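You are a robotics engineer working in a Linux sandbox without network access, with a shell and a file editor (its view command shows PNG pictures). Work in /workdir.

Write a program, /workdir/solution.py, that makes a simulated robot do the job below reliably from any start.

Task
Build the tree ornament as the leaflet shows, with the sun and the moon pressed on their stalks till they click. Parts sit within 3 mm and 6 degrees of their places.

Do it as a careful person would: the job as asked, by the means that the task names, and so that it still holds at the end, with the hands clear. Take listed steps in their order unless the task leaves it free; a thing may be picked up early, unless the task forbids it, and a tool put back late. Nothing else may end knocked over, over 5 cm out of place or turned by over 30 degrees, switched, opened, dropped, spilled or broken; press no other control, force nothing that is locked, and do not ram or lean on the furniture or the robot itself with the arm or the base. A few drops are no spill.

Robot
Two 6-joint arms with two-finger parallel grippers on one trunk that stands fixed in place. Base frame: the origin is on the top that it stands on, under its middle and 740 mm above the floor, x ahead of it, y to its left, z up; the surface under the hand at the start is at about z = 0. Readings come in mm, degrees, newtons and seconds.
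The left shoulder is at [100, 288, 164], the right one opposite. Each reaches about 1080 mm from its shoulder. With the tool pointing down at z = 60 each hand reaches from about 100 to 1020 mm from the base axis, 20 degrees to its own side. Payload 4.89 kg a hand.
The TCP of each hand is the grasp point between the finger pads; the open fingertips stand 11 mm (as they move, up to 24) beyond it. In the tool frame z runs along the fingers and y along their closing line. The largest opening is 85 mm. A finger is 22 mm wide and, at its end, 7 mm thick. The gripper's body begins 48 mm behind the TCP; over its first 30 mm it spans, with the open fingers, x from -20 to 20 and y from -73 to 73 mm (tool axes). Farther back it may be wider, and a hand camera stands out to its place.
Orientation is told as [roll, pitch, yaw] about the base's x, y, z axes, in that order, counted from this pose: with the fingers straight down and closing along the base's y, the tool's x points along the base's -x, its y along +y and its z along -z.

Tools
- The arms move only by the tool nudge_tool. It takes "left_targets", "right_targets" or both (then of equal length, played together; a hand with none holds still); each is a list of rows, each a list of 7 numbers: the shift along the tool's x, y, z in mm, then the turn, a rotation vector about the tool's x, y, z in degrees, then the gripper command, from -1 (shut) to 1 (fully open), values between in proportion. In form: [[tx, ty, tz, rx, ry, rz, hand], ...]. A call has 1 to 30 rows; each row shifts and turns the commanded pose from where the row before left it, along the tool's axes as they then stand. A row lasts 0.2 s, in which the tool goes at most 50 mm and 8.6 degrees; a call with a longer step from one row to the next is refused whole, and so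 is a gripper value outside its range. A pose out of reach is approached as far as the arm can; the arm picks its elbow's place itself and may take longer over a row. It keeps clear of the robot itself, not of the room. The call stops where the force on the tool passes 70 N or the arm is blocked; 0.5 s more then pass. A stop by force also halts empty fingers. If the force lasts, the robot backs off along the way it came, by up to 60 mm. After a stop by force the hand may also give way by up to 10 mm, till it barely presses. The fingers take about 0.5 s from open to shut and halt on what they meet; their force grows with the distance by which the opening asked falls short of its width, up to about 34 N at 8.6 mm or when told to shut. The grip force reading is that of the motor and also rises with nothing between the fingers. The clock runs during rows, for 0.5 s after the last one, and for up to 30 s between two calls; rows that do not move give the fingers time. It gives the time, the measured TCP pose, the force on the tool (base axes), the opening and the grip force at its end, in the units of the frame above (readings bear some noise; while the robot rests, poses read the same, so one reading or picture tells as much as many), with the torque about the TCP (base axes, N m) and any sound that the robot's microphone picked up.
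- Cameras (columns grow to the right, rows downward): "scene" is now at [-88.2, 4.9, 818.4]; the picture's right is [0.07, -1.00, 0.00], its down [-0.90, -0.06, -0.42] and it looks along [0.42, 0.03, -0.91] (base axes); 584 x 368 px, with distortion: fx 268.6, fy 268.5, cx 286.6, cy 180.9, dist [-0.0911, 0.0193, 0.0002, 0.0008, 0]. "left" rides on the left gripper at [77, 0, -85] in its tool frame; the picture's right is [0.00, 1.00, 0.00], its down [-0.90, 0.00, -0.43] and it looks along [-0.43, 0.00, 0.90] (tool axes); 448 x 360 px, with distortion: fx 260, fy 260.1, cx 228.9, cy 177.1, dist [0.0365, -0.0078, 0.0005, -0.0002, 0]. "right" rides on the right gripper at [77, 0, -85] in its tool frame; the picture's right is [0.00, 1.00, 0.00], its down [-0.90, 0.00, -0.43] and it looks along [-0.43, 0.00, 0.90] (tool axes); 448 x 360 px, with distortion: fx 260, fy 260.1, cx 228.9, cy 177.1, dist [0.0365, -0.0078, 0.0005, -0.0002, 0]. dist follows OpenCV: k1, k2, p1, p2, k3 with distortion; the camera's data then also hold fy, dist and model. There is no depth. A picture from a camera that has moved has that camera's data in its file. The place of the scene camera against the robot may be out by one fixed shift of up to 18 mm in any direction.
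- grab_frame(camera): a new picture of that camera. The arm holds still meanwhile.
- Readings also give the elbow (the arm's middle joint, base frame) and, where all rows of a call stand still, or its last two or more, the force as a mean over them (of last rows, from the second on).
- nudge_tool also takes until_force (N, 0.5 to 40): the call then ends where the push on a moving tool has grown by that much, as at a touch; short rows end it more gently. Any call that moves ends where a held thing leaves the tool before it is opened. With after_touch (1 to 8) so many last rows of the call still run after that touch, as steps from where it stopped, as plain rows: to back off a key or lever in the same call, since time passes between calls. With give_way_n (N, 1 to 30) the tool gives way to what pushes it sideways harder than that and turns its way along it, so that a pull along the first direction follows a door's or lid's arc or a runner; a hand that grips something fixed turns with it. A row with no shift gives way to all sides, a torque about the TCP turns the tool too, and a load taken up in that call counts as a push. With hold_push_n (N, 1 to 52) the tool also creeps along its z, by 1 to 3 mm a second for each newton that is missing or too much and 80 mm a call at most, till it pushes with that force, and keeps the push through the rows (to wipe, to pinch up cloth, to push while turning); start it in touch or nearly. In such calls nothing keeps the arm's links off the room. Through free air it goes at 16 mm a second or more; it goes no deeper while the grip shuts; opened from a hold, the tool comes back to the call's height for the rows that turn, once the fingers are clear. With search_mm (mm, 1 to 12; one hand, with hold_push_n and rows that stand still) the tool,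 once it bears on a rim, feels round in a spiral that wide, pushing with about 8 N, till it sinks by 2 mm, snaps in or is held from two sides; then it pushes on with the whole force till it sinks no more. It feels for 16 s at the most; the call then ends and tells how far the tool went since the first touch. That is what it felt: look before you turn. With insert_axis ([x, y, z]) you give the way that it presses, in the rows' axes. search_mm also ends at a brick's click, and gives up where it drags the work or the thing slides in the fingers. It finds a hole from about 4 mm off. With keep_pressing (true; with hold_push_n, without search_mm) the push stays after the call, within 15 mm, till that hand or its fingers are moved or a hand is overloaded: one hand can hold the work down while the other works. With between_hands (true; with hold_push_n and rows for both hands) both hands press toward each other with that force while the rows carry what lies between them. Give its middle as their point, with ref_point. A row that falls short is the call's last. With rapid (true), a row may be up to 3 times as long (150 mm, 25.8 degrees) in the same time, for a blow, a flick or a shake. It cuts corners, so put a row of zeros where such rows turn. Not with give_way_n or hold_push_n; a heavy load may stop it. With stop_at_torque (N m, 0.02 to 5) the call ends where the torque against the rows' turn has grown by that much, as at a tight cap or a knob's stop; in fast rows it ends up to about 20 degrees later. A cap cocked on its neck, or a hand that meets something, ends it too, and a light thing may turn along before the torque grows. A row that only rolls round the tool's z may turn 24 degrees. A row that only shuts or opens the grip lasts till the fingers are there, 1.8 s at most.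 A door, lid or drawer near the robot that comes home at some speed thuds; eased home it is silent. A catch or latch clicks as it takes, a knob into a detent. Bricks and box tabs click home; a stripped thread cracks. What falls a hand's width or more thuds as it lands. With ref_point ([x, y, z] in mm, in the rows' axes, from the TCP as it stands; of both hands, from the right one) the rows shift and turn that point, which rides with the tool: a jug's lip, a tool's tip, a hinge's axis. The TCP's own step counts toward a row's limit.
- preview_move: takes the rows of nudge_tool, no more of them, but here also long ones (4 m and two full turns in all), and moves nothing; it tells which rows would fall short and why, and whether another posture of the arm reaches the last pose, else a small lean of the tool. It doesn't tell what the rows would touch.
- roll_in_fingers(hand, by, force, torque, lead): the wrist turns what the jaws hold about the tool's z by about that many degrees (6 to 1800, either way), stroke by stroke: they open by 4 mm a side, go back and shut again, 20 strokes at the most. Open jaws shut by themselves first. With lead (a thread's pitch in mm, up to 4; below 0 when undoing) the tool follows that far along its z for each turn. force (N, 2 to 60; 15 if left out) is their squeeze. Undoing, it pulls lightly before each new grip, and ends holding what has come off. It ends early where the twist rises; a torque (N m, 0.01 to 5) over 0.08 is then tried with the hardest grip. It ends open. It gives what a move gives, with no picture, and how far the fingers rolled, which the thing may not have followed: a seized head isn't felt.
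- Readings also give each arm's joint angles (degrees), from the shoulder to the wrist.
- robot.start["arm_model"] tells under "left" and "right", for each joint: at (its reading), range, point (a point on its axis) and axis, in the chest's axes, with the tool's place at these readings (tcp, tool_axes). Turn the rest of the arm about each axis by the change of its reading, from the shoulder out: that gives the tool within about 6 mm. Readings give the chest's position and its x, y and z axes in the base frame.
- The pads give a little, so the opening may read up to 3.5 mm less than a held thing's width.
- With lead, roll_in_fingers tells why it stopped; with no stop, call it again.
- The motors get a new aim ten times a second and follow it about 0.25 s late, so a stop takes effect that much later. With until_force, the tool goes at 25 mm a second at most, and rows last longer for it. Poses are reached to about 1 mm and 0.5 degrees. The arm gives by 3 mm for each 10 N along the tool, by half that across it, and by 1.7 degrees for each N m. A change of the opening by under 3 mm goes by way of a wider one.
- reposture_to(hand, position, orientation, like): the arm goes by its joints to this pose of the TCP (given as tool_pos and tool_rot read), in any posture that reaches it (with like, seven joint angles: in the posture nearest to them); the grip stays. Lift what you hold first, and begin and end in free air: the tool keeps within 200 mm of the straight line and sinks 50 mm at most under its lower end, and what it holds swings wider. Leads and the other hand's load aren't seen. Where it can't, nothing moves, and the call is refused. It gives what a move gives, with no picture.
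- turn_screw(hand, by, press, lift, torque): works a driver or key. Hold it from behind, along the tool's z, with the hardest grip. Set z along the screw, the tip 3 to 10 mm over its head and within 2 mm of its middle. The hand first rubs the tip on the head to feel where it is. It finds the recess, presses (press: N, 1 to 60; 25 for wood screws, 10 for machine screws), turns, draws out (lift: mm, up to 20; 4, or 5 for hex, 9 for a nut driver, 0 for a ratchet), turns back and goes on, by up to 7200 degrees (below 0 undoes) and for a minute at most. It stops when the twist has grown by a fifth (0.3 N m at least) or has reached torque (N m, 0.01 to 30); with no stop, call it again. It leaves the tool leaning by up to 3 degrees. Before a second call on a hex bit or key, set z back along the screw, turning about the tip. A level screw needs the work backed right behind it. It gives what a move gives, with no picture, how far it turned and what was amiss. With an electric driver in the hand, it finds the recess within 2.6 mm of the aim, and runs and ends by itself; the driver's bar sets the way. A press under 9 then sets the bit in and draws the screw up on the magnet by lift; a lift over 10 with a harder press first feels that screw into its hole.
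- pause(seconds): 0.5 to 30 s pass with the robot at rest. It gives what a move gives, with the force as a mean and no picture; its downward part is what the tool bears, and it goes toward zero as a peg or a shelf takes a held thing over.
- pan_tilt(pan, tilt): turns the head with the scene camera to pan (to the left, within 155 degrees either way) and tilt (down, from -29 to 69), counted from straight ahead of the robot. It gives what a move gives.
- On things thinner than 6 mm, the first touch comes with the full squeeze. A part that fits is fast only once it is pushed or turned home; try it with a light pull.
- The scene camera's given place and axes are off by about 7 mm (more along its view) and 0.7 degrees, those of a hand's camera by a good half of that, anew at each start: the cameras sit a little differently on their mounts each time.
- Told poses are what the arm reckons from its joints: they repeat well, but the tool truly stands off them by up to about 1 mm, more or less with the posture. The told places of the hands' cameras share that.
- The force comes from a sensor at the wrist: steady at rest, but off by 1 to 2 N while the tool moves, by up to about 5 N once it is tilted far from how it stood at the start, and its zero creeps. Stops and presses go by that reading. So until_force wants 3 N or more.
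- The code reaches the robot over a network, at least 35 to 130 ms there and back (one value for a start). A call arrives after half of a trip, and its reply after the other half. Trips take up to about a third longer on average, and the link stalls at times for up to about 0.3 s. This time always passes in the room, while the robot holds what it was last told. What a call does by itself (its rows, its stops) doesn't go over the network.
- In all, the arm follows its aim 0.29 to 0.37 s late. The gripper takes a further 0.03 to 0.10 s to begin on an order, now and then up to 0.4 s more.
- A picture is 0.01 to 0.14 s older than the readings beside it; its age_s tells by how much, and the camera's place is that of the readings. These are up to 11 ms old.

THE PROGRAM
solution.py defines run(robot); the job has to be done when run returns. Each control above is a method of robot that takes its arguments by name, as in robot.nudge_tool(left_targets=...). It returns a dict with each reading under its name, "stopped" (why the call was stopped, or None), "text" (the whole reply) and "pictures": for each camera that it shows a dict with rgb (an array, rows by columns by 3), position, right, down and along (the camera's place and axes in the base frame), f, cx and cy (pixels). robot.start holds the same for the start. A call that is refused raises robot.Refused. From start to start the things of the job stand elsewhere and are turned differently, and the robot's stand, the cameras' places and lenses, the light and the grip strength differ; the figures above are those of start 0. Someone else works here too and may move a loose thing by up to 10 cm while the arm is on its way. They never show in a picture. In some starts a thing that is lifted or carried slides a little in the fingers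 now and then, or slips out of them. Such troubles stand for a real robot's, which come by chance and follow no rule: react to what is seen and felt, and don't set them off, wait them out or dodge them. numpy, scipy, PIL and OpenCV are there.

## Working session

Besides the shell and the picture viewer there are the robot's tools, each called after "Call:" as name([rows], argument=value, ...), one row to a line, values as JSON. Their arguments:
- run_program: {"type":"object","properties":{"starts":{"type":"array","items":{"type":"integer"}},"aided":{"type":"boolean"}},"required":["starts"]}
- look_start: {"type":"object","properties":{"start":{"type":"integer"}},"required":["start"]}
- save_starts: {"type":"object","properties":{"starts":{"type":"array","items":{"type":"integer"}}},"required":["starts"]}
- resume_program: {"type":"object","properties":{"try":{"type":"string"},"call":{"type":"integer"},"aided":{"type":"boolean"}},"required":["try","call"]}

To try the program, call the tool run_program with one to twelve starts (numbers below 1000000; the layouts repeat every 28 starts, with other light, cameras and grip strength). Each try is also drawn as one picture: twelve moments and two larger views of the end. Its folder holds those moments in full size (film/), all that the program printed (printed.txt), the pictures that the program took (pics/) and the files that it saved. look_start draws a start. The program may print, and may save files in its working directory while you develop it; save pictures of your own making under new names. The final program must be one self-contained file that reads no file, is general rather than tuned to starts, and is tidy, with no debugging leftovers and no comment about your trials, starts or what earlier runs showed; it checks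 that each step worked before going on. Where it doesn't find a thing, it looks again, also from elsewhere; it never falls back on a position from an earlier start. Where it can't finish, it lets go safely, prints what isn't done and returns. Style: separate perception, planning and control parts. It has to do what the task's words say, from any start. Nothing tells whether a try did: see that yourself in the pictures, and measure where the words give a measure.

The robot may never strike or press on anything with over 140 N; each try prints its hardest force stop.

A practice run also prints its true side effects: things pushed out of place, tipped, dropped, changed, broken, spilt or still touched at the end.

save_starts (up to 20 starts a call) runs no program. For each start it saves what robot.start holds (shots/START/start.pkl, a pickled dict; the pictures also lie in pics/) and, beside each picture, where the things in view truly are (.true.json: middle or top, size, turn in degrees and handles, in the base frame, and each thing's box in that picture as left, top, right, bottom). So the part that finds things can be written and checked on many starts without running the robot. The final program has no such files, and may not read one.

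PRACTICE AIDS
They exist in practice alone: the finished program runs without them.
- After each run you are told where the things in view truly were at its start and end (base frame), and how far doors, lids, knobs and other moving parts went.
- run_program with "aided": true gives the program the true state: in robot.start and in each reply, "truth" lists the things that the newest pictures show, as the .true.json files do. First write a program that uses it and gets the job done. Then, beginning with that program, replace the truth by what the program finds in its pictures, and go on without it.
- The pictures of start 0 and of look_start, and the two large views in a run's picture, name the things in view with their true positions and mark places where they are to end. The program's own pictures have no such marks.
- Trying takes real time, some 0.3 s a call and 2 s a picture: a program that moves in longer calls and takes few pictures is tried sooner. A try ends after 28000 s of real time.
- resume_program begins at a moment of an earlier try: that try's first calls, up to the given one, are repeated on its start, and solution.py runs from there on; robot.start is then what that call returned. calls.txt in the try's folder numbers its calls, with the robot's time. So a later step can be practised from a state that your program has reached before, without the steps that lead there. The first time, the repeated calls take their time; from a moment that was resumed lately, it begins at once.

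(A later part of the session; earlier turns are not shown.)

```bash
cd /workdir && cat src/d_perception.py
```

```text
# ======================================================================================
# Perception
# ======================================================================================

# How far a pose may be off: along x, y, z and about x, y, z.
FIXED = np.zeros(6)
HAND_MOUNT = np.array([3, 3, 4, 0.5, 0.5, 0.5])
SCENE_MOUNT = np.array([12, 12, 12, 0.7, 0.7, 0.7])
SPOTTED = np.array([7, 7, 1.5, 0.2, 0.2, 3])
MEASURED = np.array([1.5, 1.5, 1, 0.1, 0.1, 0.5])
STANDING = np.array([0.7, 0.7, 0.5, 1.5, 1.5, 1])
INSERTED = np.array([1, 1, 3, 1, 1, 1])
FALLEN = np.array([6, 6, 1.5, 3, 3, 6])
DISTURBED = np.array([4, 4, 4, 4, 4, 4])
DISPLAYED = np.array([5, 0.3, 5, 0.2, 5, 0.2])


def nudged(pose, change):
    """A pose shifted and turned about its own origin by six numbers (or by each row of such)."""
    return shift(place(pose) + change[..., :3]) @ turn(change[..., 3:]) @ attitude(pose)


def sample(image, pixels):
    """An image's values at an array of pixel positions."""
    pixels = np.asarray(pixels, np.float32)
    return cv2.remap(image, pixels[..., 0], pixels[..., 1], cv2.INTER_LINEAR)


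class View:
    """A picture with its camera's pose. The robot's own body, as spheres, hides parts of it."""
    FAINTEST_EDGE, CLEAR_EDGE = 4.0, 15.0

    def __init__(self, picture, mount, robot_spheres):
        self.told = shift(picture["position"])
        axes = np.c_[picture["right"], picture["down"], picture["along"]]
        self.told[:3, :3] = Rotation.from_matrix(axes).as_matrix()
        self.mount = mount
        self.focal = np.array([picture["f"], picture.get("fy", picture["f"])])
        self.centre = np.array([picture["cx"], picture["cy"]])
        self.lens = picture.get("dist", np.zeros(5))
        self.image = cv2.GaussianBlur(np.asarray(picture["rgb"], np.float32), (0, 0), 0.6)
        self.size = np.array(self.image.shape[1::-1])
        self.spheres = robot_spheres[norm(robot_spheres[:, :3] - self.eye, axis=1) > robot_spheres[:, 3] + 10]
        across, down = (cv2.Sobel(self.image, -1, *order) / 8 for order in ((1, 0), (0, 1)))
        products = np.stack([across * across, across * down, down * down], axis=-1).sum(axis=2)
        self.slopes = cv2.GaussianBlur(products, (0, 0), 0.7)

    @property
    def eye(self):
        return place(self.told @ self.mount)

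    def project(self, points):
        local = apply(inv(self.told @ self.mount), points)
        x, y = np.clip(np.moveaxis(local[..., :2] / np.maximum(local[..., 2:], 1e-3), -1, 0), -1.5, 1.5)
        k1, k2, p1, p2, k3 = self.lens
        r2 = x * x + y * y
        radial = 1 + r2 * (k1 + r2 * (k2 + r2 * k3))
        return self.centre + self.focal * np.stack([x * radial + 2 * p1 * x * y + p2 * (r2 + 2 * x * x),
                                                    y * radial + 2 * p2 * x * y + p1 * (r2 + 2 * y * y)], axis=-1)

    def project_edges(self, pose, points, tangents):
        """Where edge points fall in the picture, and the edge's normals there."""
        pixels = self.project(apply(pose, points))
        along = unit(self.project(apply(pose, points + 0.1 * tangents)) - pixels)
        return pixels, along[..., ::-1] * (-1, 1)

    def shows(self, points, solids):
        """Which points are in the picture, with neither the robot nor a solid in front of them."""
        pixels = self.project(points)
        framed = np.all((pixels > 4) & (pixels < self.size - 5), axis=1)
        centres, radii = self.spheres[:, :3] - self.eye, 1.15 * self.spheres[:, 3]
        along = unit(points - self.eye) @ centres.T
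        between = (along > 0) & (along < norm(points - self.eye, axis=1)[:, None])
        struck = between & (np.sum(centres ** 2, axis=1) - along ** 2 < radii ** 2)
        return framed & ~struck.any(axis=1) & ~hidden(solids, self.eye, points)

    def coloured(self, colour):
        """An image that is 1 where the picture has a colour and 0 elsewhere."""
        hsv = cv2.cvtColor(self.image, cv2.COLOR_RGB2HSV)
        hsv[..., 2] /= np.median(hsv[..., 2])
        return np.float32(np.all((hsv >= colour[0]) & (hsv <= colour[1]), axis=2))

    def visible_outline(self, shape, pose, solids):
        points, tangents = shape.outline(apply(inv(pose), [self.eye])[0])
        shown = self.shows(apply(pose, points), solids)
        return points[shown], tangents[shown]

    def rough_pose(self, shape, pose, slack, solids):
        """The pose within the slack whose outline runs best along edges, by a narrowing random search."""
        points, tangents = self.visible_outline(shape, pose, solids)
        if len(points) == 0:
            return pose
        every = 1 + len(points) // 120
        chance, best = np.random.default_rng(0), np.zeros(6)
        for spread in (1.2, 0.6, 0.3, 0.1):
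            trials = np.vstack([best, best + spread * chance.normal(size=(700, 6))])
            pixels, normals = self.project_edges(nudged(pose, trials * slack), points[::every], tangents[::every])
            u, v = np.moveaxis(normals, -1, 0)
            squares = np.sum(sample(self.slopes, pixels) * np.stack([u * u, 2 * u * v, v * v], axis=-1), axis=-1)
            support = np.tanh(np.sqrt(np.abs(squares)) / self.CLEAR_EDGE).mean(axis=1)
            best = trials[np.argmax(support - 0.004 * np.sum(trials ** 2, axis=1))]
        return nudged(pose, best * slack)

    def match_edges(self, shape, pose, solids, reach):
        """For the outline's points, the nearest strong edges in the picture, to a part of a pixel."""
        points, tangents = self.visible_outline(shape, pose, solids)
        pixels, normals = self.project_edges(pose, points, tangents)
        if len(points) == 0:
            return Matches(self, points, pixels, normals, 0)
        steps = np.arange(-reach - 1, reach + 1.01, 0.25)
        lines = pixels[:, None] + steps[:, None] * normals[:, None]
        aside = (normals[:, ::-1] * (-1, 1))[:, None]
        profile = np.mean([sample(self.image, lines + k * aside) for k in (-1, 0, 1)], axis=0)
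        slope = norm(profile[:, 6:] - profile[:, :-6], axis=2) / 1.5
        before, here, after = slope[:, :-2], slope[:, 1:-1], slope[:, 2:]
        offsets = steps[4:-4] + 0.125 * (before - after) / np.minimum(before - 2 * here + after, -1e-6)
        peaks = (here >= before) & (here >= after) & (here > self.FAINTEST_EDGE)
        chosen = np.argmax(peaks * here * np.exp(-0.5 * (steps[4:-4] / reach) ** 2), axis=1)
        edges = pixels + offsets[np.arange(len(points)), chosen, None] * normals
        found = peaks.any(axis=1)
        return Matches(self, points[found], edges[found], normals[found], len(points))


@dataclass
class Matches:
    """Points of an outline and the edges in one view that they were paired with."""
    view: View
    points: np.ndarray
    edges: np.ndarray
    normals: np.ndarray
    sought: int

    def misses(self, pose):
        return np.sum((self.view.project(apply(pose, self.points)) - self.edges) * self.normals, axis=1)


def fit_outline(views, shape, pose, slack, solids, mount_slack=FIXED):
    """The pose that lays a shape's outline on the views' edges, and the share of it that agrees.

    Each view may be off by a pixel or so, as the arm's told poses are. With a mount slack, the
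    views' common camera mount is fitted too and left in the views.
    """
    mounts = [view.mount for view in views]

    def misses(change, matches):
        for view, mount in zip(views, mounts):
            view.mount = nudged(mount, change[6:12] * mount_slack)
        moved = nudged(pose, change[:6] * slack)
        return np.concatenate([match.misses(moved) + match.normals @ (0.5 * drift)
                               for match, drift in zip(matches, change[12:].reshape(-1, 2))])

    def costs(change, matches, scale):
        pixels = misses(change, matches)
        return np.r_[np.sign(pixels) * scale * np.sqrt(np.log1p((pixels / scale) ** 2)), 0.7 * change]

    change = np.zeros(12 + 2 * len(views))
    guesses = [view.rough_pose(shape, pose, slack + mount_slack + MEASURED / 2, solids) for view in views]
    for reach, scale in ((3, 3.0), (2, 0.8), (1.5, 0.5)):
        matches = [view.match_edges(shape, guess, solids, reach) for view, guess in zip(views, guesses)]
        change = least_squares(costs, change, args=(matches, scale), ftol=1e-3, max_nfev=20).x
        agreeing = np.sum(np.abs(misses(change, matches)) < 0.8)
        guesses = [nudged(pose, change[:6] * slack)] * len(views)
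    return guesses[0], agreeing / max(sum(match.sought for match in matches), 20)


def spot(view, shape, solids, surface=table_grid, yaws=(0,)):
    """Up to three poses, the likeliest first, in which a view shows the shape's coloured patch."""
    mask = view.coloured(shape.colour)
    inner, outer = (apply(shape.lying, points) for points in shape.probes())
    middle = inner.mean(axis=0)
    places = surface(shape.grain) + middle * Z
    columns, rows = np.clip(view.project(places), 0, view.size - 1).astype(int).T
    places = places[cv2.dilate(mask, np.ones((5, 5)))[rows, columns] > 0]
    places = places[view.shows(places, solids)]
    if len(places) == 0:
        return []
    scores = []
    for yaw in yaws:
        inside, outside = (sample(mask, view.project(places[:, None] + apply(turn(Z, yaw), points - middle)))
                           for points in (inner, outer))
        scores.append(inside.mean(axis=1) - 1.5 * outside.mean(axis=1))
    scores, poses = np.array(scores), []
    while len(poses) < 3 and scores.max() > 0.5:
        row, column = np.unravel_index(scores.argmax(), scores.shape)
        near = norm(places - places[column], axis=1) < norm(outer - middle, axis=1).max()
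        centre = places[near & (scores[row] > 0.95 * scores.max())].mean(axis=0)
        poses.append(shift(centre) @ turn(Z, yaws[row]) @ shift(-middle) @ shape.lying)
        scores[:, near] = 0
    return poses


def find_socket(views, ball, centre, solids):
    """The direction from a ball's centre to its socket, or None where no view shows the dark hole."""
    directions = unit(np.random.default_rng(0).normal(size=(20000, 3)))
    across = unit(np.cross(directions, X))
    spokes = ring(1, 8)[0][:, :2] @ np.stack([across, np.cross(directions, across)], axis=1)
    mouths = centre + ball.flat * directions
    darkness, weights = [], []
    for view in views:
        grey = view.image.max(axis=2)
        hole, flat = (sample(grey, view.project(mouths[:, None] + radius * spokes)) for radius in (1.8, 4.8))
        darkness.append(1 - hole.mean(axis=1) / (flat.min(axis=1) + 1))
        facing = np.maximum(np.sum(directions * unit(view.eye - mouths), axis=1) - 0.33, 0)
        telling = facing > 0
        facing[telling] *= view.shows(mouths[telling], solids)
        weights.append(facing)
    score = np.sum(np.multiply(darkness, weights), axis=0) / (np.sum(weights, axis=0) + 0.02)
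    return unit(directions[score > 0.8 * score.max()].mean(axis=0)) if score.max() > 0.35 else None
```

```bash
cd /workdir && cat src/e_planning.py src/f_control.py
```

```text
# ======================================================================================
# Planning
# ======================================================================================

REST = np.array([-8.0, -15, 95, 80, 90, 0])     # joint angles that keep an arm out of the way
ALOFT = np.array([30.0, -25, 75, 50, 90, 0])    # the same with its shoulder drawn back from the table
FREE_GAP, WORK_GAP = 12.0, 1.5                  # the room kept on the way and at a part
HOVER = 28.0                                    # how high over its seat's rim a part waits
FINGER_ROOM = 8.0                               # how much wider than a part the fingers open
MEETING_PLACE = np.array([330.0, 0, 380])       # where one hand shows a part to the other
ATTITUDES = leaning(range(0, 360, 15), range(-96, 97, 12))


def tilt(tools):
    return angle_between(z_axis(tools), -Z)


def raised(pose, height):
    return shift(height * Z) @ pose


def bearing(azimuth, slant):
    """The direction that leans from straight up by a slant, toward an azimuth."""
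    return z_axis(turn(Z, azimuth) @ turn(Y, slant))


def loaded_gripper(shape, grip):
    """Spheres in the tool frame that cover the gripper and a piece held at a pose in that frame."""
    piece = np.c_[apply(grip, shape.spheres[:, :3]), shape.spheres[:, 3]]
    return np.vstack([gripper_spheres(shape.width), piece])


def working_gripper(shape):
    """Spheres that cover the gripper as it shuts on a piece or lets it go."""
    return np.unique(np.vstack([gripper_spheres(shape.width + room) for room in (0, FINGER_ROOM)]), axis=0)


class Planner:
    """Chooses poses and ways for one arm among solids, while the other arm stands still."""
    OWN_BODY_GAP, OTHER_ARM_GAP = 32.0, 30.0
    TRAVEL_COSTS = np.array([0.12, 0.03, 0.03, 0.05, 0.05, 0.04])       # for each degree of each joint

    def __init__(self, kinematics, joints, solids, other_arm):
        self.kinematics, self.joints, self.solids, self.other_arm = kinematics, joints, solids + MAST, other_arm

    def room(self, joints, carried):
        """The least gap that the arm and what it carries leave, in each posture."""
        spheres = self.kinematics.spheres(joints, carried)[:, sum(Kinematics.SPHERES[:2]):]
        centres, radii = spheres[..., :3], spheres[..., 3]
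        hand = slice(-len(carried) - sum(Kinematics.SPHERES[6:]), None)
        own = [(segment_distance(centres[:, hand], a[:, None], b[:, None]) - radii[:, hand]).min(axis=1) - radius
               for a, b, radius in self.kinematics.forward(joints)[1][:4]]
        distances, nearest = KDTree(self.other_arm[:, :3]).query(centres, k=3)
        other = (distances - self.other_arm[nearest, 3] - radii[..., None]).min(axis=(1, 2))
        keels = 10 * gap_to(self.solids, self.kinematics.keels(joints), 0)      # they run true and need little room
        return np.min([gap_to(self.solids, centres, radii), keels, np.min(own, axis=0) - self.OWN_BODY_GAP,
                       other - self.OTHER_ARM_GAP], axis=0)

    def price(self, tools, costs, carried, gap, rise=0.0):
        """Costs of tool poses with travel and tightness added. A cost is infinite where the tool
        lacks the gap on its way straight up by the rise, or where cheaper poses will do."""
        joints, allowed = self.kinematics.inverse(tools)
        costs = np.where(allowed, costs + np.abs(joints - self.joints) @ self.TRAVEL_COSTS, np.inf)
        order = np.argsort(costs)[:np.isfinite(costs).sum()]
        prices = np.full(len(tools), np.inf)
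        for live in np.array_split(order, 1 + len(order) // 200):
            least = np.full(len(live), np.inf)
            for height in np.linspace(0, rise, 1 + int(np.ceil(rise / 14))):
                joints, allowed = self.kinematics.inverse(raised(tools[live], height))
                least = np.minimum(least, self.room(joints, carried) * allowed)
                live, least = live[least >= gap], least[least >= gap]
            prices[live] = costs[live] + 30 * gap / least
            if np.isfinite(prices).sum() >= 10:
                break
        return prices

    def cheapest(self, tools, costs, carried, gap, rise=0.0):
        costs = self.price(tools, costs, carried, gap, rise)
        if np.isinf(costs.min()):
            raise Setback("there is no room for the hand")
        return tools[costs.argmin()]

    @staticmethod
    def _facing(points, axis, targets, directions):
        """Tool poses that bring points of the tool frame to targets, and by how many degrees an
        axis of that frame then misses the nearest of the directions."""
        tools = np.reshape(shift(targets)[..., None, :, :] @ ATTITUDES @ shift(-points)[..., None, :, :], (-1, 4, 4))
        return tools, angle_between(tools[:, None, :3, :3] @ axis, directions).min(axis=1)

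    def viewpoint(self, points, directions, distance, carried, screens):
        """A tool pose whose camera sees the points from about that far off, in one of the directions."""
        distances = distance + np.array([0, 50, 110])
        tools, misses = self._facing(CAMERA_PLACE + np.outer(distances, CLEAR_SIGHT), -CLEAR_SIGHT,
                                     points.mean(axis=0), directions)
        unseen = hidden(screens, apply(tools, [CAMERA_PLACE]), points).mean(axis=1)
        costs = misses + 0.1 * tilt(tools) + 0.2 * np.repeat(distances, len(ATTITUDES)) + 80 * unseen
        lowest = np.min(apply(tools, carried[:, :3])[..., 2] - carried[:, 3], axis=1)
        return self.cheapest(tools, np.where((misses < 75) & (lowest > 65), costs, np.inf), carried, FREE_GAP)

    def display(self, shape, grip, where, direction):
        """A tool pose that holds a piece at a place, with its telling side toward a direction."""
        if isinstance(shape, Ball):
            tools, misses = self._facing(place(grip), Z, where, direction)
        else:
            tools, misses = self._facing(apply(grip, [shape.middle]), Y, where, np.array([direction, -direction]))
        return self.cheapest(tools, misses + 0.3 * tilt(tools), loaded_gripper(shape, grip), FREE_GAP)

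    def placement(self, shape, grip, seat):
        """The best tool pose that holds a piece in its seat, and its cost."""
        tools = seat @ turn(Z, shape.turns) @ inv(grip)
        costs = np.where(tilt(tools) < 45, tilt(tools), np.inf)
        if np.isfinite(costs).any():
            costs = self.price(tools, costs, working_gripper(shape), WORK_GAP, shape.depth + HOVER)
        return tools[costs.argmin()], costs.min()

    def grasp(self, shape, pose, seat, rise):
        """The best tool pose for taking a piece, and its cost. One that can also seat it comes first."""
        tools = shape.grasps(pose) @ shift(-fingertip(shape.width) * Z)
        shallowness = np.sum((apply(pose, [shape.middle]) - place(tools)) * z_axis(tools), axis=1)
        costs = angle_between(z_axis(tools), -z_axis(pose)) + 0.3 * tilt(tools) + 2 * shallowness
        costs = self.price(tools, costs, working_gripper(shape), WORK_GAP, rise)
        for best in np.argsort(costs)[:min(20, np.isfinite(costs).sum())]:
            if np.isfinite(self.placement(shape, inv(tools[best]) @ pose, seat)[1]):
                return tools[best], costs[best]
        return tools[costs.argmin()], costs.min() + 100

    def set_down(self, ball, grip, spots):
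        """A tool pose that sets a ball on one of the spots with its flat as far down as may be."""
        tools, leans = self._facing(place(grip), z_axis(grip), spots, Z)
        heights = ball.radius * np.cos(np.maximum(np.arccos(ball.flat / ball.radius) - np.radians(leans), 0))
        crowding = 1500 / np.maximum(gap_to(self.solids, spots[:, None] + 70 * Z, 0), 1)
        costs = leans + np.repeat(crowding, len(ATTITUDES))
        costs[(tilt(tools) > 65) | (leans > angle_between(z_axis(grip), -Z) + 1)] = np.inf
        return self.cheapest(raised(tools, heights[:, None]), costs, working_gripper(ball), WORK_GAP, HOVER)

    def route(self, tool, carried):
        """Tool poses, one for each row, that lead round all obstacles to a pose."""
        ends = np.vstack([self.joints, self.kinematics.inverse(tool)[0]])
        stops = self._stops(ends)
        nodes = np.vstack([ends, stops[self.room(stops, carried) > FREE_GAP / 3]])
        for gap in (FREE_GAP, FREE_GAP / 3):
            legs = self._shortest_way(nodes, carried, gap)
            if legs:
                return self._paced(*map(np.concatenate, zip(*legs)))
        raise Setback("there is no clear way for the arm")

    def _stops(self, ends):
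        """Postures that a way may pass: above and round both ends, and high over the table."""
        offsets = np.vstack([np.outer((30, 70, 130, 200, 300), Z), 120 * bearing(np.arange(0, 360, 72), 50)])
        beside, allowed = self.kinematics.inverse(shift(offsets)[:, None] @ self.kinematics.forward(ends)[0])
        high = np.array([[pan, *REST[1:5], spin] for pan in (*ends[:, 0], 15) for spin in ends[:, 5]])
        return np.vstack([beside[allowed], high, (ends + high[[0, 3]]) / 2])

    def _shortest_way(self, nodes, carried, gap):
        """Postures and gaps along each leg from the first node to the second, or None. A leg is
        checked only when the shortest way wants it; next to a tight end it may be tight too."""
        hands = apply(self.kinematics.forward(nodes)[0], [0 * Z, -Kinematics.HAND * Z])
        lengths = norm(hands[:, None] - hands, axis=-1).max(axis=-1) + norm(nodes[:, None] - nodes, axis=-1) / 2 + 20
        end_gaps, legs = np.clip(self.room(nodes[:2], carried), (-np.inf, 0), WORK_GAP) - 1, {}
        while len(legs) < 250:
            totals, previous = dijkstra(lengths, indices=0, return_predecessors=True)
            if np.isinf(totals[1]):
                break
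            way = [(previous[1], 1)]
            while way[0][0] != 0:
                way.insert(0, (previous[way[0][0]], way[0][0]))
            if all(leg in legs for leg in way):
                return [legs[leg] for leg in way]
            a, b = next(leg for leg in way if leg not in legs)
            joints = np.linspace(nodes[a], nodes[b], 2 + int(lengths[a, b] / 6))
            legs[a, b] = joints, self.room(joints, carried)
            near_ends = np.min(end_gaps + norm(joints[:, None] - nodes[:2], axis=-1) / 2, axis=1)
            if np.any(legs[a, b][1] < np.minimum(gap, near_ends)):
                lengths[a, b] = lengths[b, a] = np.inf
        return None

    def _paced(self, joints, gaps):
        """Rows along a way: short where it is tight and toward the end, since the arm lags."""
        tools = self.kinematics.forward(joints)[0]
        moved = norm(np.diff(apply(tools, [0 * Z, 100 * Z, CAMERA_PLACE]), axis=0), axis=-1).max(axis=1)
        turned = norm(rotation_vector(inv(tools[:-1]) @ tools[1:]), axis=1)
        to_go = np.cumsum(moved[::-1])[::-1]
        strides = np.minimum(np.clip(1.5 * gaps[1:], 10, 46), 6 + 0.7 * to_go)
        clock = np.r_[0, np.cumsum(np.maximum(moved / strides, turned / 8.3))]
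        ticks = np.linspace(0, clock[-1], 2 + int(clock[-1]))[1:]
        return self.kinematics.forward(np.transpose([np.interp(ticks, clock, angles) for angles in joints.T]))[0]


# ======================================================================================
# Control
# ======================================================================================

class Arm:
    """Moves one arm and its gripper, and keeps track of the part that it holds."""
    MOST_ROWS = 30

    def __init__(self, robot, hand):
        self.robot, self.hand = robot, hand
        self.kinematics = Kinematics(hand, robot.start)
        self.load = None            # the part in the fingers
        self.grip = None            # its pose in the tool frame
        self.sure_of_grip = False
        self._read(robot.start)
        self.asked_opening = min(self.opening, WIDE_OPEN)

    def _read(self, reply):
        roll, pitch, yaw = reply[f"{self.hand}_tool_rot"]
        self.pose = shift(reply[f"{self.hand}_tool_pos"]) @ turn(Z, yaw) @ turn(Y, pitch) @ turn(X, roll) @ POINTING_DOWN
        self.joints = self.kinematics.inverse(self.pose)[0][0]
        self.opening = reply[f"{self.hand}_opening"]

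    def carried(self):
        """Spheres in the tool frame that cover the gripper and its load."""
        if self.load:
            return loaded_gripper(self.load.shape, self.grip)
        return gripper_spheres(self.asked_opening)

    def spheres(self):
        return self.kinematics.spheres(self.joints, gripper_spheres(self.opening))[0]

    def follow(self, poses, **options):
        """Goes through tool poses, one in each row. Returns why it stopped early, or None."""
        steps = inv([self.pose, *poses[:-1]]) @ poses
        command = np.full(len(steps), 2 * self.asked_opening / WIDE_OPEN - 1)
        rows = np.c_[place(steps), rotation_vector(steps), command].tolist()
        for first in range(0, len(rows), self.MOST_ROWS):
            reply = self.robot.nudge_tool(**{f"{self.hand}_targets": rows[first:first + self.MOST_ROWS]}, **options)
            self._read(reply)
            if self.load:
                self._watch_load(reply)
            if reply["stopped"]:
                return reply["stopped"]
            if "out of reach" in reply["text"]:
                raise Setback(f"the {self.hand} arm cannot reach")
        return None

    def _watch_load(self, reply):
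        part = self.load
        part.pose = self.pose @ self.grip
        part.clicked |= "snap" in reply["text"]
        if self.opening < part.shape.width - 4.5:
            self.load = part.pose = None
            raise Setback(f"the {part.name} slipped out of the fingers")

    def line(self, goal, stride, **options):
        """Goes straight to a tool pose in rows of about that length."""
        step = inv(self.pose) @ goal
        count = 1 + int(max(norm(place(step)) / stride, norm(rotation_vector(step)) / 4))
        shares = np.arange(1, count + 1) / count
        return self.follow(self.pose @ shift(np.outer(shares, place(step))) @ turn(rotation_vector(step), shares),
                           **options)

    def rise(self, height, stride=8):
        self.line(raised(self.pose, height), stride)

    def feel_for_hole(self, force):
        """Presses straight down and feels round till the held part sinks."""
        self.follow([self.pose] * 2, hold_push_n=force, search_mm=3, insert_axis=(-Z @ self.pose[:3, :3]).tolist())

    def open(self, opening):
        self.load, self.asked_opening = None, opening
        if abs(self.opening - opening) > 3:
            self.follow([self.pose])

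    def shut_on(self, part):
        self.asked_opening = 0.0
        self.follow([self.pose] * 2)
        if not -4.0 < self.opening - part.shape.width < 2.0:
            self.open(part.shape.width + FINGER_ROOM)
            raise Setback(f"the fingers did not shut on the {part.name}")
        self.load, self.grip = part, inv(self.pose) @ part.pose


class Rig:
    """Both arms and the cameras. One arm moves at a time."""

    def __init__(self, robot, world):
        self.robot, self.world = robot, world
        self.arms = [Arm(robot, hand) for hand in HANDS]
        self.mounts = {camera: np.eye(4) for camera in ("scene", *HANDS)}

    def other(self, arm):
        return self.arms[1 - self.arms.index(arm)]

    def nearest_arm(self, point):
        return min(self.arms, key=lambda arm: norm(arm.kinematics.shoulder - point))

    def planner(self, arm, *without, other_at=None):
        other = self.other(arm)
        spheres = other.kinematics.spheres(other.joints if other_at is None else other_at, other.carried())[0]
        return Planner(arm.kinematics, arm.joints, self.world.solids(arm.load, *without), spheres)

    def travel(self, arm, tool):
        if arm.follow(self.planner(arm).route(tool, arm.carried())):
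            raise Setback(f"the {arm.hand} arm was stopped on its way")

    def park(self, arm, posture=REST):
        if np.abs(arm.joints - posture)[:5].max() > 3:
            self.travel(arm, arm.kinematics.forward(posture)[0][0])

    def give_room(self, arm, posture=REST):
        self.park(self.other(arm), posture)

    def view(self, camera):
        picture = self.robot.grab_frame(camera=camera)["pictures"][camera]
        return View(picture, self.mounts[camera], np.vstack([arm.spheres() for arm in self.arms]))

    def look(self, arm, points, directions, distance, subject=None):
        """Takes a hand's camera to see points from about that far off, in one of the directions."""
        carried = arm.carried() if arm.load else np.vstack([arm.carried(), gripper_spheres(WIDE_OPEN)])
        screens = self.world.solids(subject, arm.load) + MAST
        self.travel(arm, self.planner(arm).viewpoint(points, directions, distance, carried, screens))
        if not arm.load:
            arm.asked_opening = WIDE_OPEN
        arm.follow([arm.pose])
        return self.view(arm.hand)
```

```bash
cd /workdir && cat src/g_job.py; cat dev/build.sh; cat dev/wrap.py
```

```text
# ======================================================================================
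# The job
# ======================================================================================

class Surveyor:
    """Takes the cameras where they are needed and keeps the world model true."""
    AGREEMENT = 0.5         # the share of an outline that must lie on edges

    def __init__(self, rig, world):
        self.rig, self.world = rig, world

    def refine(self, thing, views, *slacks, mount_slack=FIXED):
        """Corrects a thing's pose from views, within the first slack that makes its outline fit."""
        solids = self.world.solids(thing) + MAST
        for slack in slacks:
            pose, agreement = fit_outline(views, thing.shape, thing.pose, slack, solids, mount_slack)
            if agreement > self.AGREEMENT:
                thing.pose = pose
                return
        raise Setback(f"the {thing.name} is not where it was expected")

    def overviews(self):
        """Views of the table: the scene camera's, then the hand cameras' from one place after another."""
        for arm in self.rig.arms:
            self.rig.park(arm)
        yield self.rig.view("scene")
        for arm in self.rig.arms:
            for x, y, azimuth in ((200, 330, 0), (430, 300, 180), (400, 60, 180), (90, 130, 0)):
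                point = np.array([x, -arm.kinematics.side * y, BASE_TOP + 5])
                self.rig.give_room(arm)
                with suppress(Setback):
                    yield self.rig.look(arm, point[None], bearing(azimuth, 20), 330)

    def survey(self):
        """Finds the kit and the leaflet, and calibrates the cameras on the ornament's base."""
        world = self.world
        self.rig.robot.pan_tilt(pan=0, tilt=66)
        scene = next(self.overviews())
        for thing in (world.base, world.leaflet):
            thing.pose = next(iter(spot(scene, thing.shape, MAST, yaws=range(-45, 46, 3))), None)
        if world.base.pose is None:
            raise Setback("the ornament base was not found")
        world.board.pose = world.base.pose
        world.stand_parts_in_holders()
        for arm in self.rig.arms:
            views = self.calibrate(arm)
        self.refine(world.board, views, MEASURED, 5 * SPOTTED)
        world.stand_parts_in_holders()
        self.refine(world.board, [scene], FIXED, mount_slack=SCENE_MOUNT)
        self.rig.mounts["scene"] = scene.mount
        for part in world.parts:
            if part.pose is None:
                part.pose = next(iter(spot(scene, part.shape, world.solids() + MAST, world.surface)), None)

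    def calibrate(self, arm):
        """Fits a hand camera's mount and the base's pose to views from several sides."""
        base = self.world.base
        self.rig.give_room(arm)
        side = arm.kinematics.side
        views = [self.rig.look(arm, apply(base.pose, [45 * Z]), bearing(180, 20), 290)]
        base.pose = next(iter(spot(views[0], base.shape, MAST, yaws=range(-45, 46, 3))), base.pose)
        views += [self.rig.look(arm, apply(base.pose, [45 * Z]), bearing(side * azimuth, slant), 230)
                  for azimuth, slant in ((-100, 50), (170, 40), (70, 25))]
        self.refine(base, views, SPOTTED, mount_slack=HAND_MOUNT)
        self.rig.mounts[arm.hand] = views[0].mount
        return views

    def look_round(self, arm, part, directions, count=1, spacing=0):
        """Views of a part from up to so many of the directions, that many degrees apart."""
        points = apply(part.pose, part.shape.spheres[:, :3])
        views = []
        while len(views) < count and len(directions):
            views.append(self.rig.look(arm, points, directions, 160 + norm(np.ptp(points, axis=0)) / 3, part))
            angles = angle_between(directions, views[-1].eye - points.mean(axis=0))
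            directions = directions[angles > max(spacing, angles.min())]
        return views

    def measure(self, arm, part, *slacks):
        """Looks closely at a part from several sides and corrects its pose."""
        directions = bearing(np.arange(0, 360, 15), 45)
        if isinstance(part.shape, Half):
            directions = directions[np.abs(directions @ part.pose[:3, 0]) > 0.45]
        if isinstance(part.shape, Ball) and not part.clicked:
            views = self.look_round(arm, part, bearing(np.arange(0, 360, 15), 52), 3, 70)
        else:
            views = self.look_round(arm, part, directions, 2, 50)
        self.fit_part(part, views, *slacks)

    def fit_part(self, part, views, *slacks):
        """Corrects a part's pose from views. Returns whether they show which way round it is."""
        if not isinstance(part.shape, Ball):
            self.refine(part, views, *slacks)
            return True
        self.refine(part, views, *(slack * (1, 1, 1, 0, 0, 0) for slack in slacks))
        socket = find_socket(views, part.shape, place(part.pose), self.world.solids(part))
        part.pose = shift(place(part.pose)) @ (attitude(part.pose) if socket is None else turn_onto(-Z, socket))
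        return socket is not None

    def sightings(self, view, part):
        """Poses in which a view seems to show a part lying loose."""
        yaws = (0,) if isinstance(part.shape, Ball) else range(0, 360, 5)
        return spot(view, part.shape, self.world.solids(part) + MAST, self.world.surface, yaws)

    def visit(self, part):
        """Measures a part with the nearer hand: first from above if it lies loose, since it may have moved."""
        arm = self.rig.nearest_arm(place(part.pose))
        self.rig.give_room(arm)
        if not isinstance(part.shape, Ball) and z_axis(part.pose) @ Z > 0.7:
            return self.measure(arm, part, STANDING, DISTURBED)
        view = self.rig.look(arm, apply(part.pose, [part.shape.middle]), Z, 230, part)
        for part.pose in self.sightings(view, part)[:1]:
            return self.measure(arm, part, FALLEN)
        raise Setback(f"the {part.name} is not where it was expected")

    def find(self, part):
        """Measures a part where it was last seen, or else searches the table for it."""
        if part.pose is not None:
            with suppress(Setback):
                return self.visit(part)
        for view in self.overviews():
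            for part.pose in self.sightings(view, part):
                with suppress(Setback):
                    return self.visit(part)
        part.pose = None
        raise Setback(f"the {part.name} was not found")

    def inspect_grip(self, arm):
        """Shows a held part to the other hand's camera to learn how it sits in the fingers."""
        part, other = arm.load, self.rig.other(arm)
        across = arm.kinematics.side * Y
        self.rig.travel(arm, self.rig.planner(arm).display(part.shape, arm.grip, MEETING_PLACE - 40 * across, across))
        views = self.look_round(other, part, np.array([across + 0.2 * Z]))
        arm.sure_of_grip = self.fit_part(part, views, DISPLAYED, 3 * DISPLAYED)
        arm.grip = inv(arm.pose) @ part.pose
        self.rig.park(other)


class Builder:
    """Takes each part to its seat and sees that it sits there."""
    ATTEMPTS = 8

    def __init__(self, robot):
        self.world = World()
        self.rig = Rig(robot, self.world)
        self.surveyor = Surveyor(self.rig, self.world)

    def seat(self, part):
        """Where a part belongs, as the thing that it rests on now stands."""
        if isinstance(part.shape, Ball):
            return part.rests_on.pose @ inv(part.rests_on.seat) @ part.seat
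        return self.world.base.pose @ part.seat

    def sits(self, part):
        seat = self.world.base.pose @ part.seat
        offset = norm(apply(part.pose, [part.shape.middle]) - apply(self.seat(part), [part.shape.middle]))
        if isinstance(part.shape, Ball):
            return part.clicked and offset < 4
        return offset < 3 and angle_between(z_axis(part.pose), z_axis(seat)) < 6

    def choose_grasp(self, part, rise):
        """The arm and tool pose for taking a part: the nearer arm if it can, else the farther one."""
        near = self.rig.nearest_arm(place(part.pose))
        for arm, posture in ((near, REST), (self.rig.other(near), REST), (self.rig.other(near), ALOFT)):
            tool, cost = self.rig.planner(arm, part, other_at=posture).grasp(part.shape, part.pose, self.seat(part), rise)
            if np.isfinite(cost):
                self.rig.give_room(arm, posture)
                planned_for = place(part.pose)
                if arm is not near:
                    self.surveyor.measure(arm, part, MEASURED)
                return arm, shift(place(part.pose) - planned_for) @ tool
        raise Setback(f"no hand can get at the {part.name}")

    def pick(self, part):
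        shape = part.shape
        rise = HOLE_DEPTH + HOVER
        arm, tool = self.choose_grasp(part, rise)
        arm.asked_opening = shape.width + FINGER_ROOM
        self.rig.travel(arm, raised(tool, rise + 15))
        try:
            if arm.line(raised(tool, 12), 8, until_force=8) or arm.line(tool, 4, until_force=8):
                raise Setback(f"the fingers met something on their way to the {part.name}")
            arm.shut_on(part)
            arm.grip = inv(tool) @ part.pose
            arm.sure_of_grip = z_axis(part.pose) @ Z > 0.98
        finally:
            arm.rise(rise)
        return arm

    def insert(self, arm, part, tool):
        """Lowers a held part into its seat by touch, and lets it go there."""
        shape, base = part.shape, self.world.base
        in_seat = inv(self.seat(part)) @ tool
        self.rig.travel(arm, raised(tool, shape.depth + HOVER))
        arm.line(raised(tool, shape.depth + HOVER), 4)
        view = self.rig.view(arm.hand)
        self.surveyor.refine(base, [view], MEASURED)
        tool = self.seat(part) @ in_seat
        arm.sure_of_grip = False
        try:
            arm.line(raised(tool, shape.depth + 12), 4, until_force=6)
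            touched = arm.line(raised(tool, -6), 3 if shape.depth < 20 else 4, until_force=6)
            if place(arm.pose - tool)[2] > min(0.55 * shape.depth, 8) and not part.clicked:
                arm.feel_for_hole(8)
            if not touched or place(arm.pose - tool)[2] > min(0.55 * shape.depth, 8) and not part.clicked:
                raise Setback(f"the {part.name} did not go into its seat")
            if isinstance(shape, Ball) and not part.clicked:
                arm.line(raised(arm.pose, -8), 2, until_force=22)
                if not part.clicked:
                    raise Setback(f"the {part.name} did not click")
            arm.open(shape.width + FINGER_ROOM)
            part.pose = self.seat(part)
        finally:
            arm.line(raised(tool, shape.depth + HOVER) if arm.load else raised(arm.pose, 60), 10)

    def set_down(self, arm, part):
        """Sets a ball down with its flat nearer the table, to be taken again."""
        spots = apply(self.world.board.pose, [(x, y, 0) for x, y in ((-25, 48), (-25, -48), (-115, 0), (120, 100), (120, -100))])
        spots[:, 2] = self.world.ground(spots)
        tool = self.rig.planner(arm).set_down(part.shape, arm.grip, spots)
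        self.rig.travel(arm, raised(tool, HOVER))
        arm.line(raised(tool, -2), 2, until_force=3)
        arm.open(part.shape.width + FINGER_ROOM)
        arm.rise(45)

    def deliver(self, arm, part):
        tool, cost = self.rig.planner(arm).placement(part.shape, arm.grip, self.seat(part))
        if np.isfinite(cost) and not arm.sure_of_grip:
            self.surveyor.inspect_grip(arm)
            tool, cost = self.rig.planner(arm).placement(part.shape, arm.grip, self.seat(part))
        if np.isfinite(cost) and arm.sure_of_grip:
            self.insert(arm, part, tool)
            self.surveyor.measure(arm, part, INSERTED)
        else:
            self.set_down(arm, part)

    def mount(self, part):
        for _ in range(self.ATTEMPTS):
            try:
                arm = next((arm for arm in self.rig.arms if arm.load is part), None)
                if arm is None:
                    self.surveyor.find(part)
                if arm or not self.sits(part):
                    self.deliver(arm or self.pick(part), part)
                if self.sits(part):
                    part.done = True
                    return
            except Setback as setback:
                print(f"Trying again: {setback}.")
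        raise Setback(f"the {part.name} could not be seated")

    def build(self):
        self.surveyor.survey()
        for part in self.world.parts:
            self.mount(part)
        for arm in self.rig.arms:
            self.rig.park(arm)


def run(robot):
    builder = Builder(robot)
    try:
        builder.build()
    except (Setback, robot.Refused) as trouble:
        print(f"Giving up: {trouble}.")
    missing = [part.name for part in builder.world.parts if not part.done]
    print(f"Not done: {', '.join(missing)}." if missing else "The ornament is built.")
#!/bin/bash
cd /workdir; python - "$@" <<'P'
import glob,sys
s='\n\n\n'.join(open(f).read().strip('\n') for f in sorted(glob.glob('src/*.py')))+'\n'
if sys.argv[1:]!=['final']: s+=open('dev/wrap.py').read()+''.join(open(f).read() for f in sys.argv[1:])
compile(s,'x','exec'); open('solution.py','w').write(s); print(s.count('\n'),'lines')
P


# ---- development logging (not part of the final program) ----
import sys as _s, pickle as _p, time as _t, traceback as _tb, re as _re
np.set_printoptions(precision=1, suppress=True, linewidth=200)
_LOG = open('log.txt', 'w'); _S = dict(t=0, truth=[], n=0, k=0, rig=None, pic=0); _REC = []
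def _log(*a): _LOG.write(' '.join(map(str, (_S['k'], f"{_S['t']:.0f}s", *a))) + '\n'); _LOG.flush()
_print = print
def print(*a): _log('PRINT', *a); _print(*a)
_NAMES = {'short stalk': 'short walnut', 'long stalk': 'long walnut', 'moon': 'white moon', 'sun': 'orange sun', 'short wooden half': 'short wooden', 'right wooden half': 'tall', 'left wooden half': 'tall', 'teal resin half': 'teal', 'left resin half': 'green', 'right resin half': 'green', 'ornament base': 'blue orn', 'parts board': 'ornament parts'}
def _vs(thing):
    if thing.pose is None or thing.name not in _NAMES: return ''
    sh = thing.shape; m = (sh.radius - sh.flat) / 2 * Z if isinstance(sh, Ball) else sh.middle if isinstance(sh, Piece) else (2, 0, 28) if isinstance(sh, Base) else (0, 0, 15)
    c = apply(thing.pose, [m])[0]; T = [t for t in _S['truth'] if t['name'].startswith(_NAMES[thing.name])]
    s = f'{thing.name} {c} tilt {angle_between(z_axis(thing.pose), Z):.1f}'
    if T: t = min(T, key=lambda t: norm(t['centre'] - c)); s += f" ERR {c - t['centre']} ttilt {t['tilt']}"
    return s
class _Robot:
    def __init__(s, r): s.r = r; s.start = r.start; s.Refused = r.Refused
    def __getattr__(s, name):
        def call(**k):
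            o = getattr(s.r, name)(**k); _S['k'] += 1; _S['t'] = o.get('time', _S['t']); _S['truth'] = o.get('truth', _S['truth']); _S['o'] = o
            if name == 'grab_frame': _S['pic'] += 1
            return o
        return call
_read = Arm._read
def _r(self, o):
    _read(self, o)
    if o is not _S.get('o'): return
    h = self.hand; st = [f.name for f in _tb.extract_stack()[-6:-2] if not f.name.startswith('_')]
    ex = ' '.join(l for l in o['text'].split('\n') if not l.startswith(('time', 'left_', 'right_', 'chest', 'head', 'left joints', 'right joints')))
    ex = _re.sub(r'\((left|right) hand\): |; the commanded pose.*', '', ex).replace('the force on the tool changed by as much as was asked', 'TOUCH')
    if self.load: self.load.pose = self.pose @ self.grip
    _log(h[0], '.'.join(st[-3:]), place(self.pose), 'F', np.array(o[h + '_ft_force']), 'op', o[h + '_opening'], o[h + '_grip_force'], _vs(self.load) if self.load else '', ex)
Arm._read = _r
_vi = View.__init__
def _v(self, picture, mount, spheres): _vi(self, picture, mount, spheres); self.n = _S['pic']; _REC.append(('view', self.n, mount, spheres.astype(np.float32)))
View.__init__ = _v
def _sol(solids): return np.array([np.r_[s.pose.ravel(), s.half, s.radius] for s in solids], np.float32)
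def _nm(shape): return next((k for k, v in globals().items() if v is shape), type(shape).__name__)
_fit = fit_outline
def fit_outline(views, shape, pose, slack, solids, mount_slack=FIXED):
    _REC.append(('fit', _S['k'], [v.n for v in views], _nm(shape), pose, slack, _sol(solids), mount_slack, _S['truth']))
    p, a = _fit(views, shape, pose, slack, solids, mount_slack)
    _log('FIT', _nm(shape), [v.n for v in views], f'agree {a:.2f} moved', place(p - pose), rotation_vector(p @ inv(pose)), *(['mount', place(views[0].mount), rotation_vector(views[0].mount)] if np.any(mount_slack) else []))
    return p, a
_ref = Surveyor.refine
def _rf(self, thing, *a, **k): r = _ref(self, thing, *a, **k); _log('SEEN', _vs(thing)); return r
Surveyor.refine = _rf
_spot = spot
def spot(view, shape, solids, *a, **k):
    r = _spot(view, shape, solids, *a, **k); _REC.append(('spot', _S['k'], view.n, _nm(shape), view.mount, _sol(solids))); _log('SPOT', _nm(shape), view.n, *[place(p).round() for p in r]); return r
_sock = find_socket
def find_socket(*a):
    r = _sock(*a); _log('SOCKET', None if r is None else f'{angle_between(r, -Z):.0f}'); return r
_run = run
def run(robot):
    try: _run(_Robot(robot))
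    except Exception: _log(_tb.format_exc()); raise
    finally: _log('CPU', round(_t.process_time())); _p.dump(_REC, open('rec.dat', 'wb'))
```

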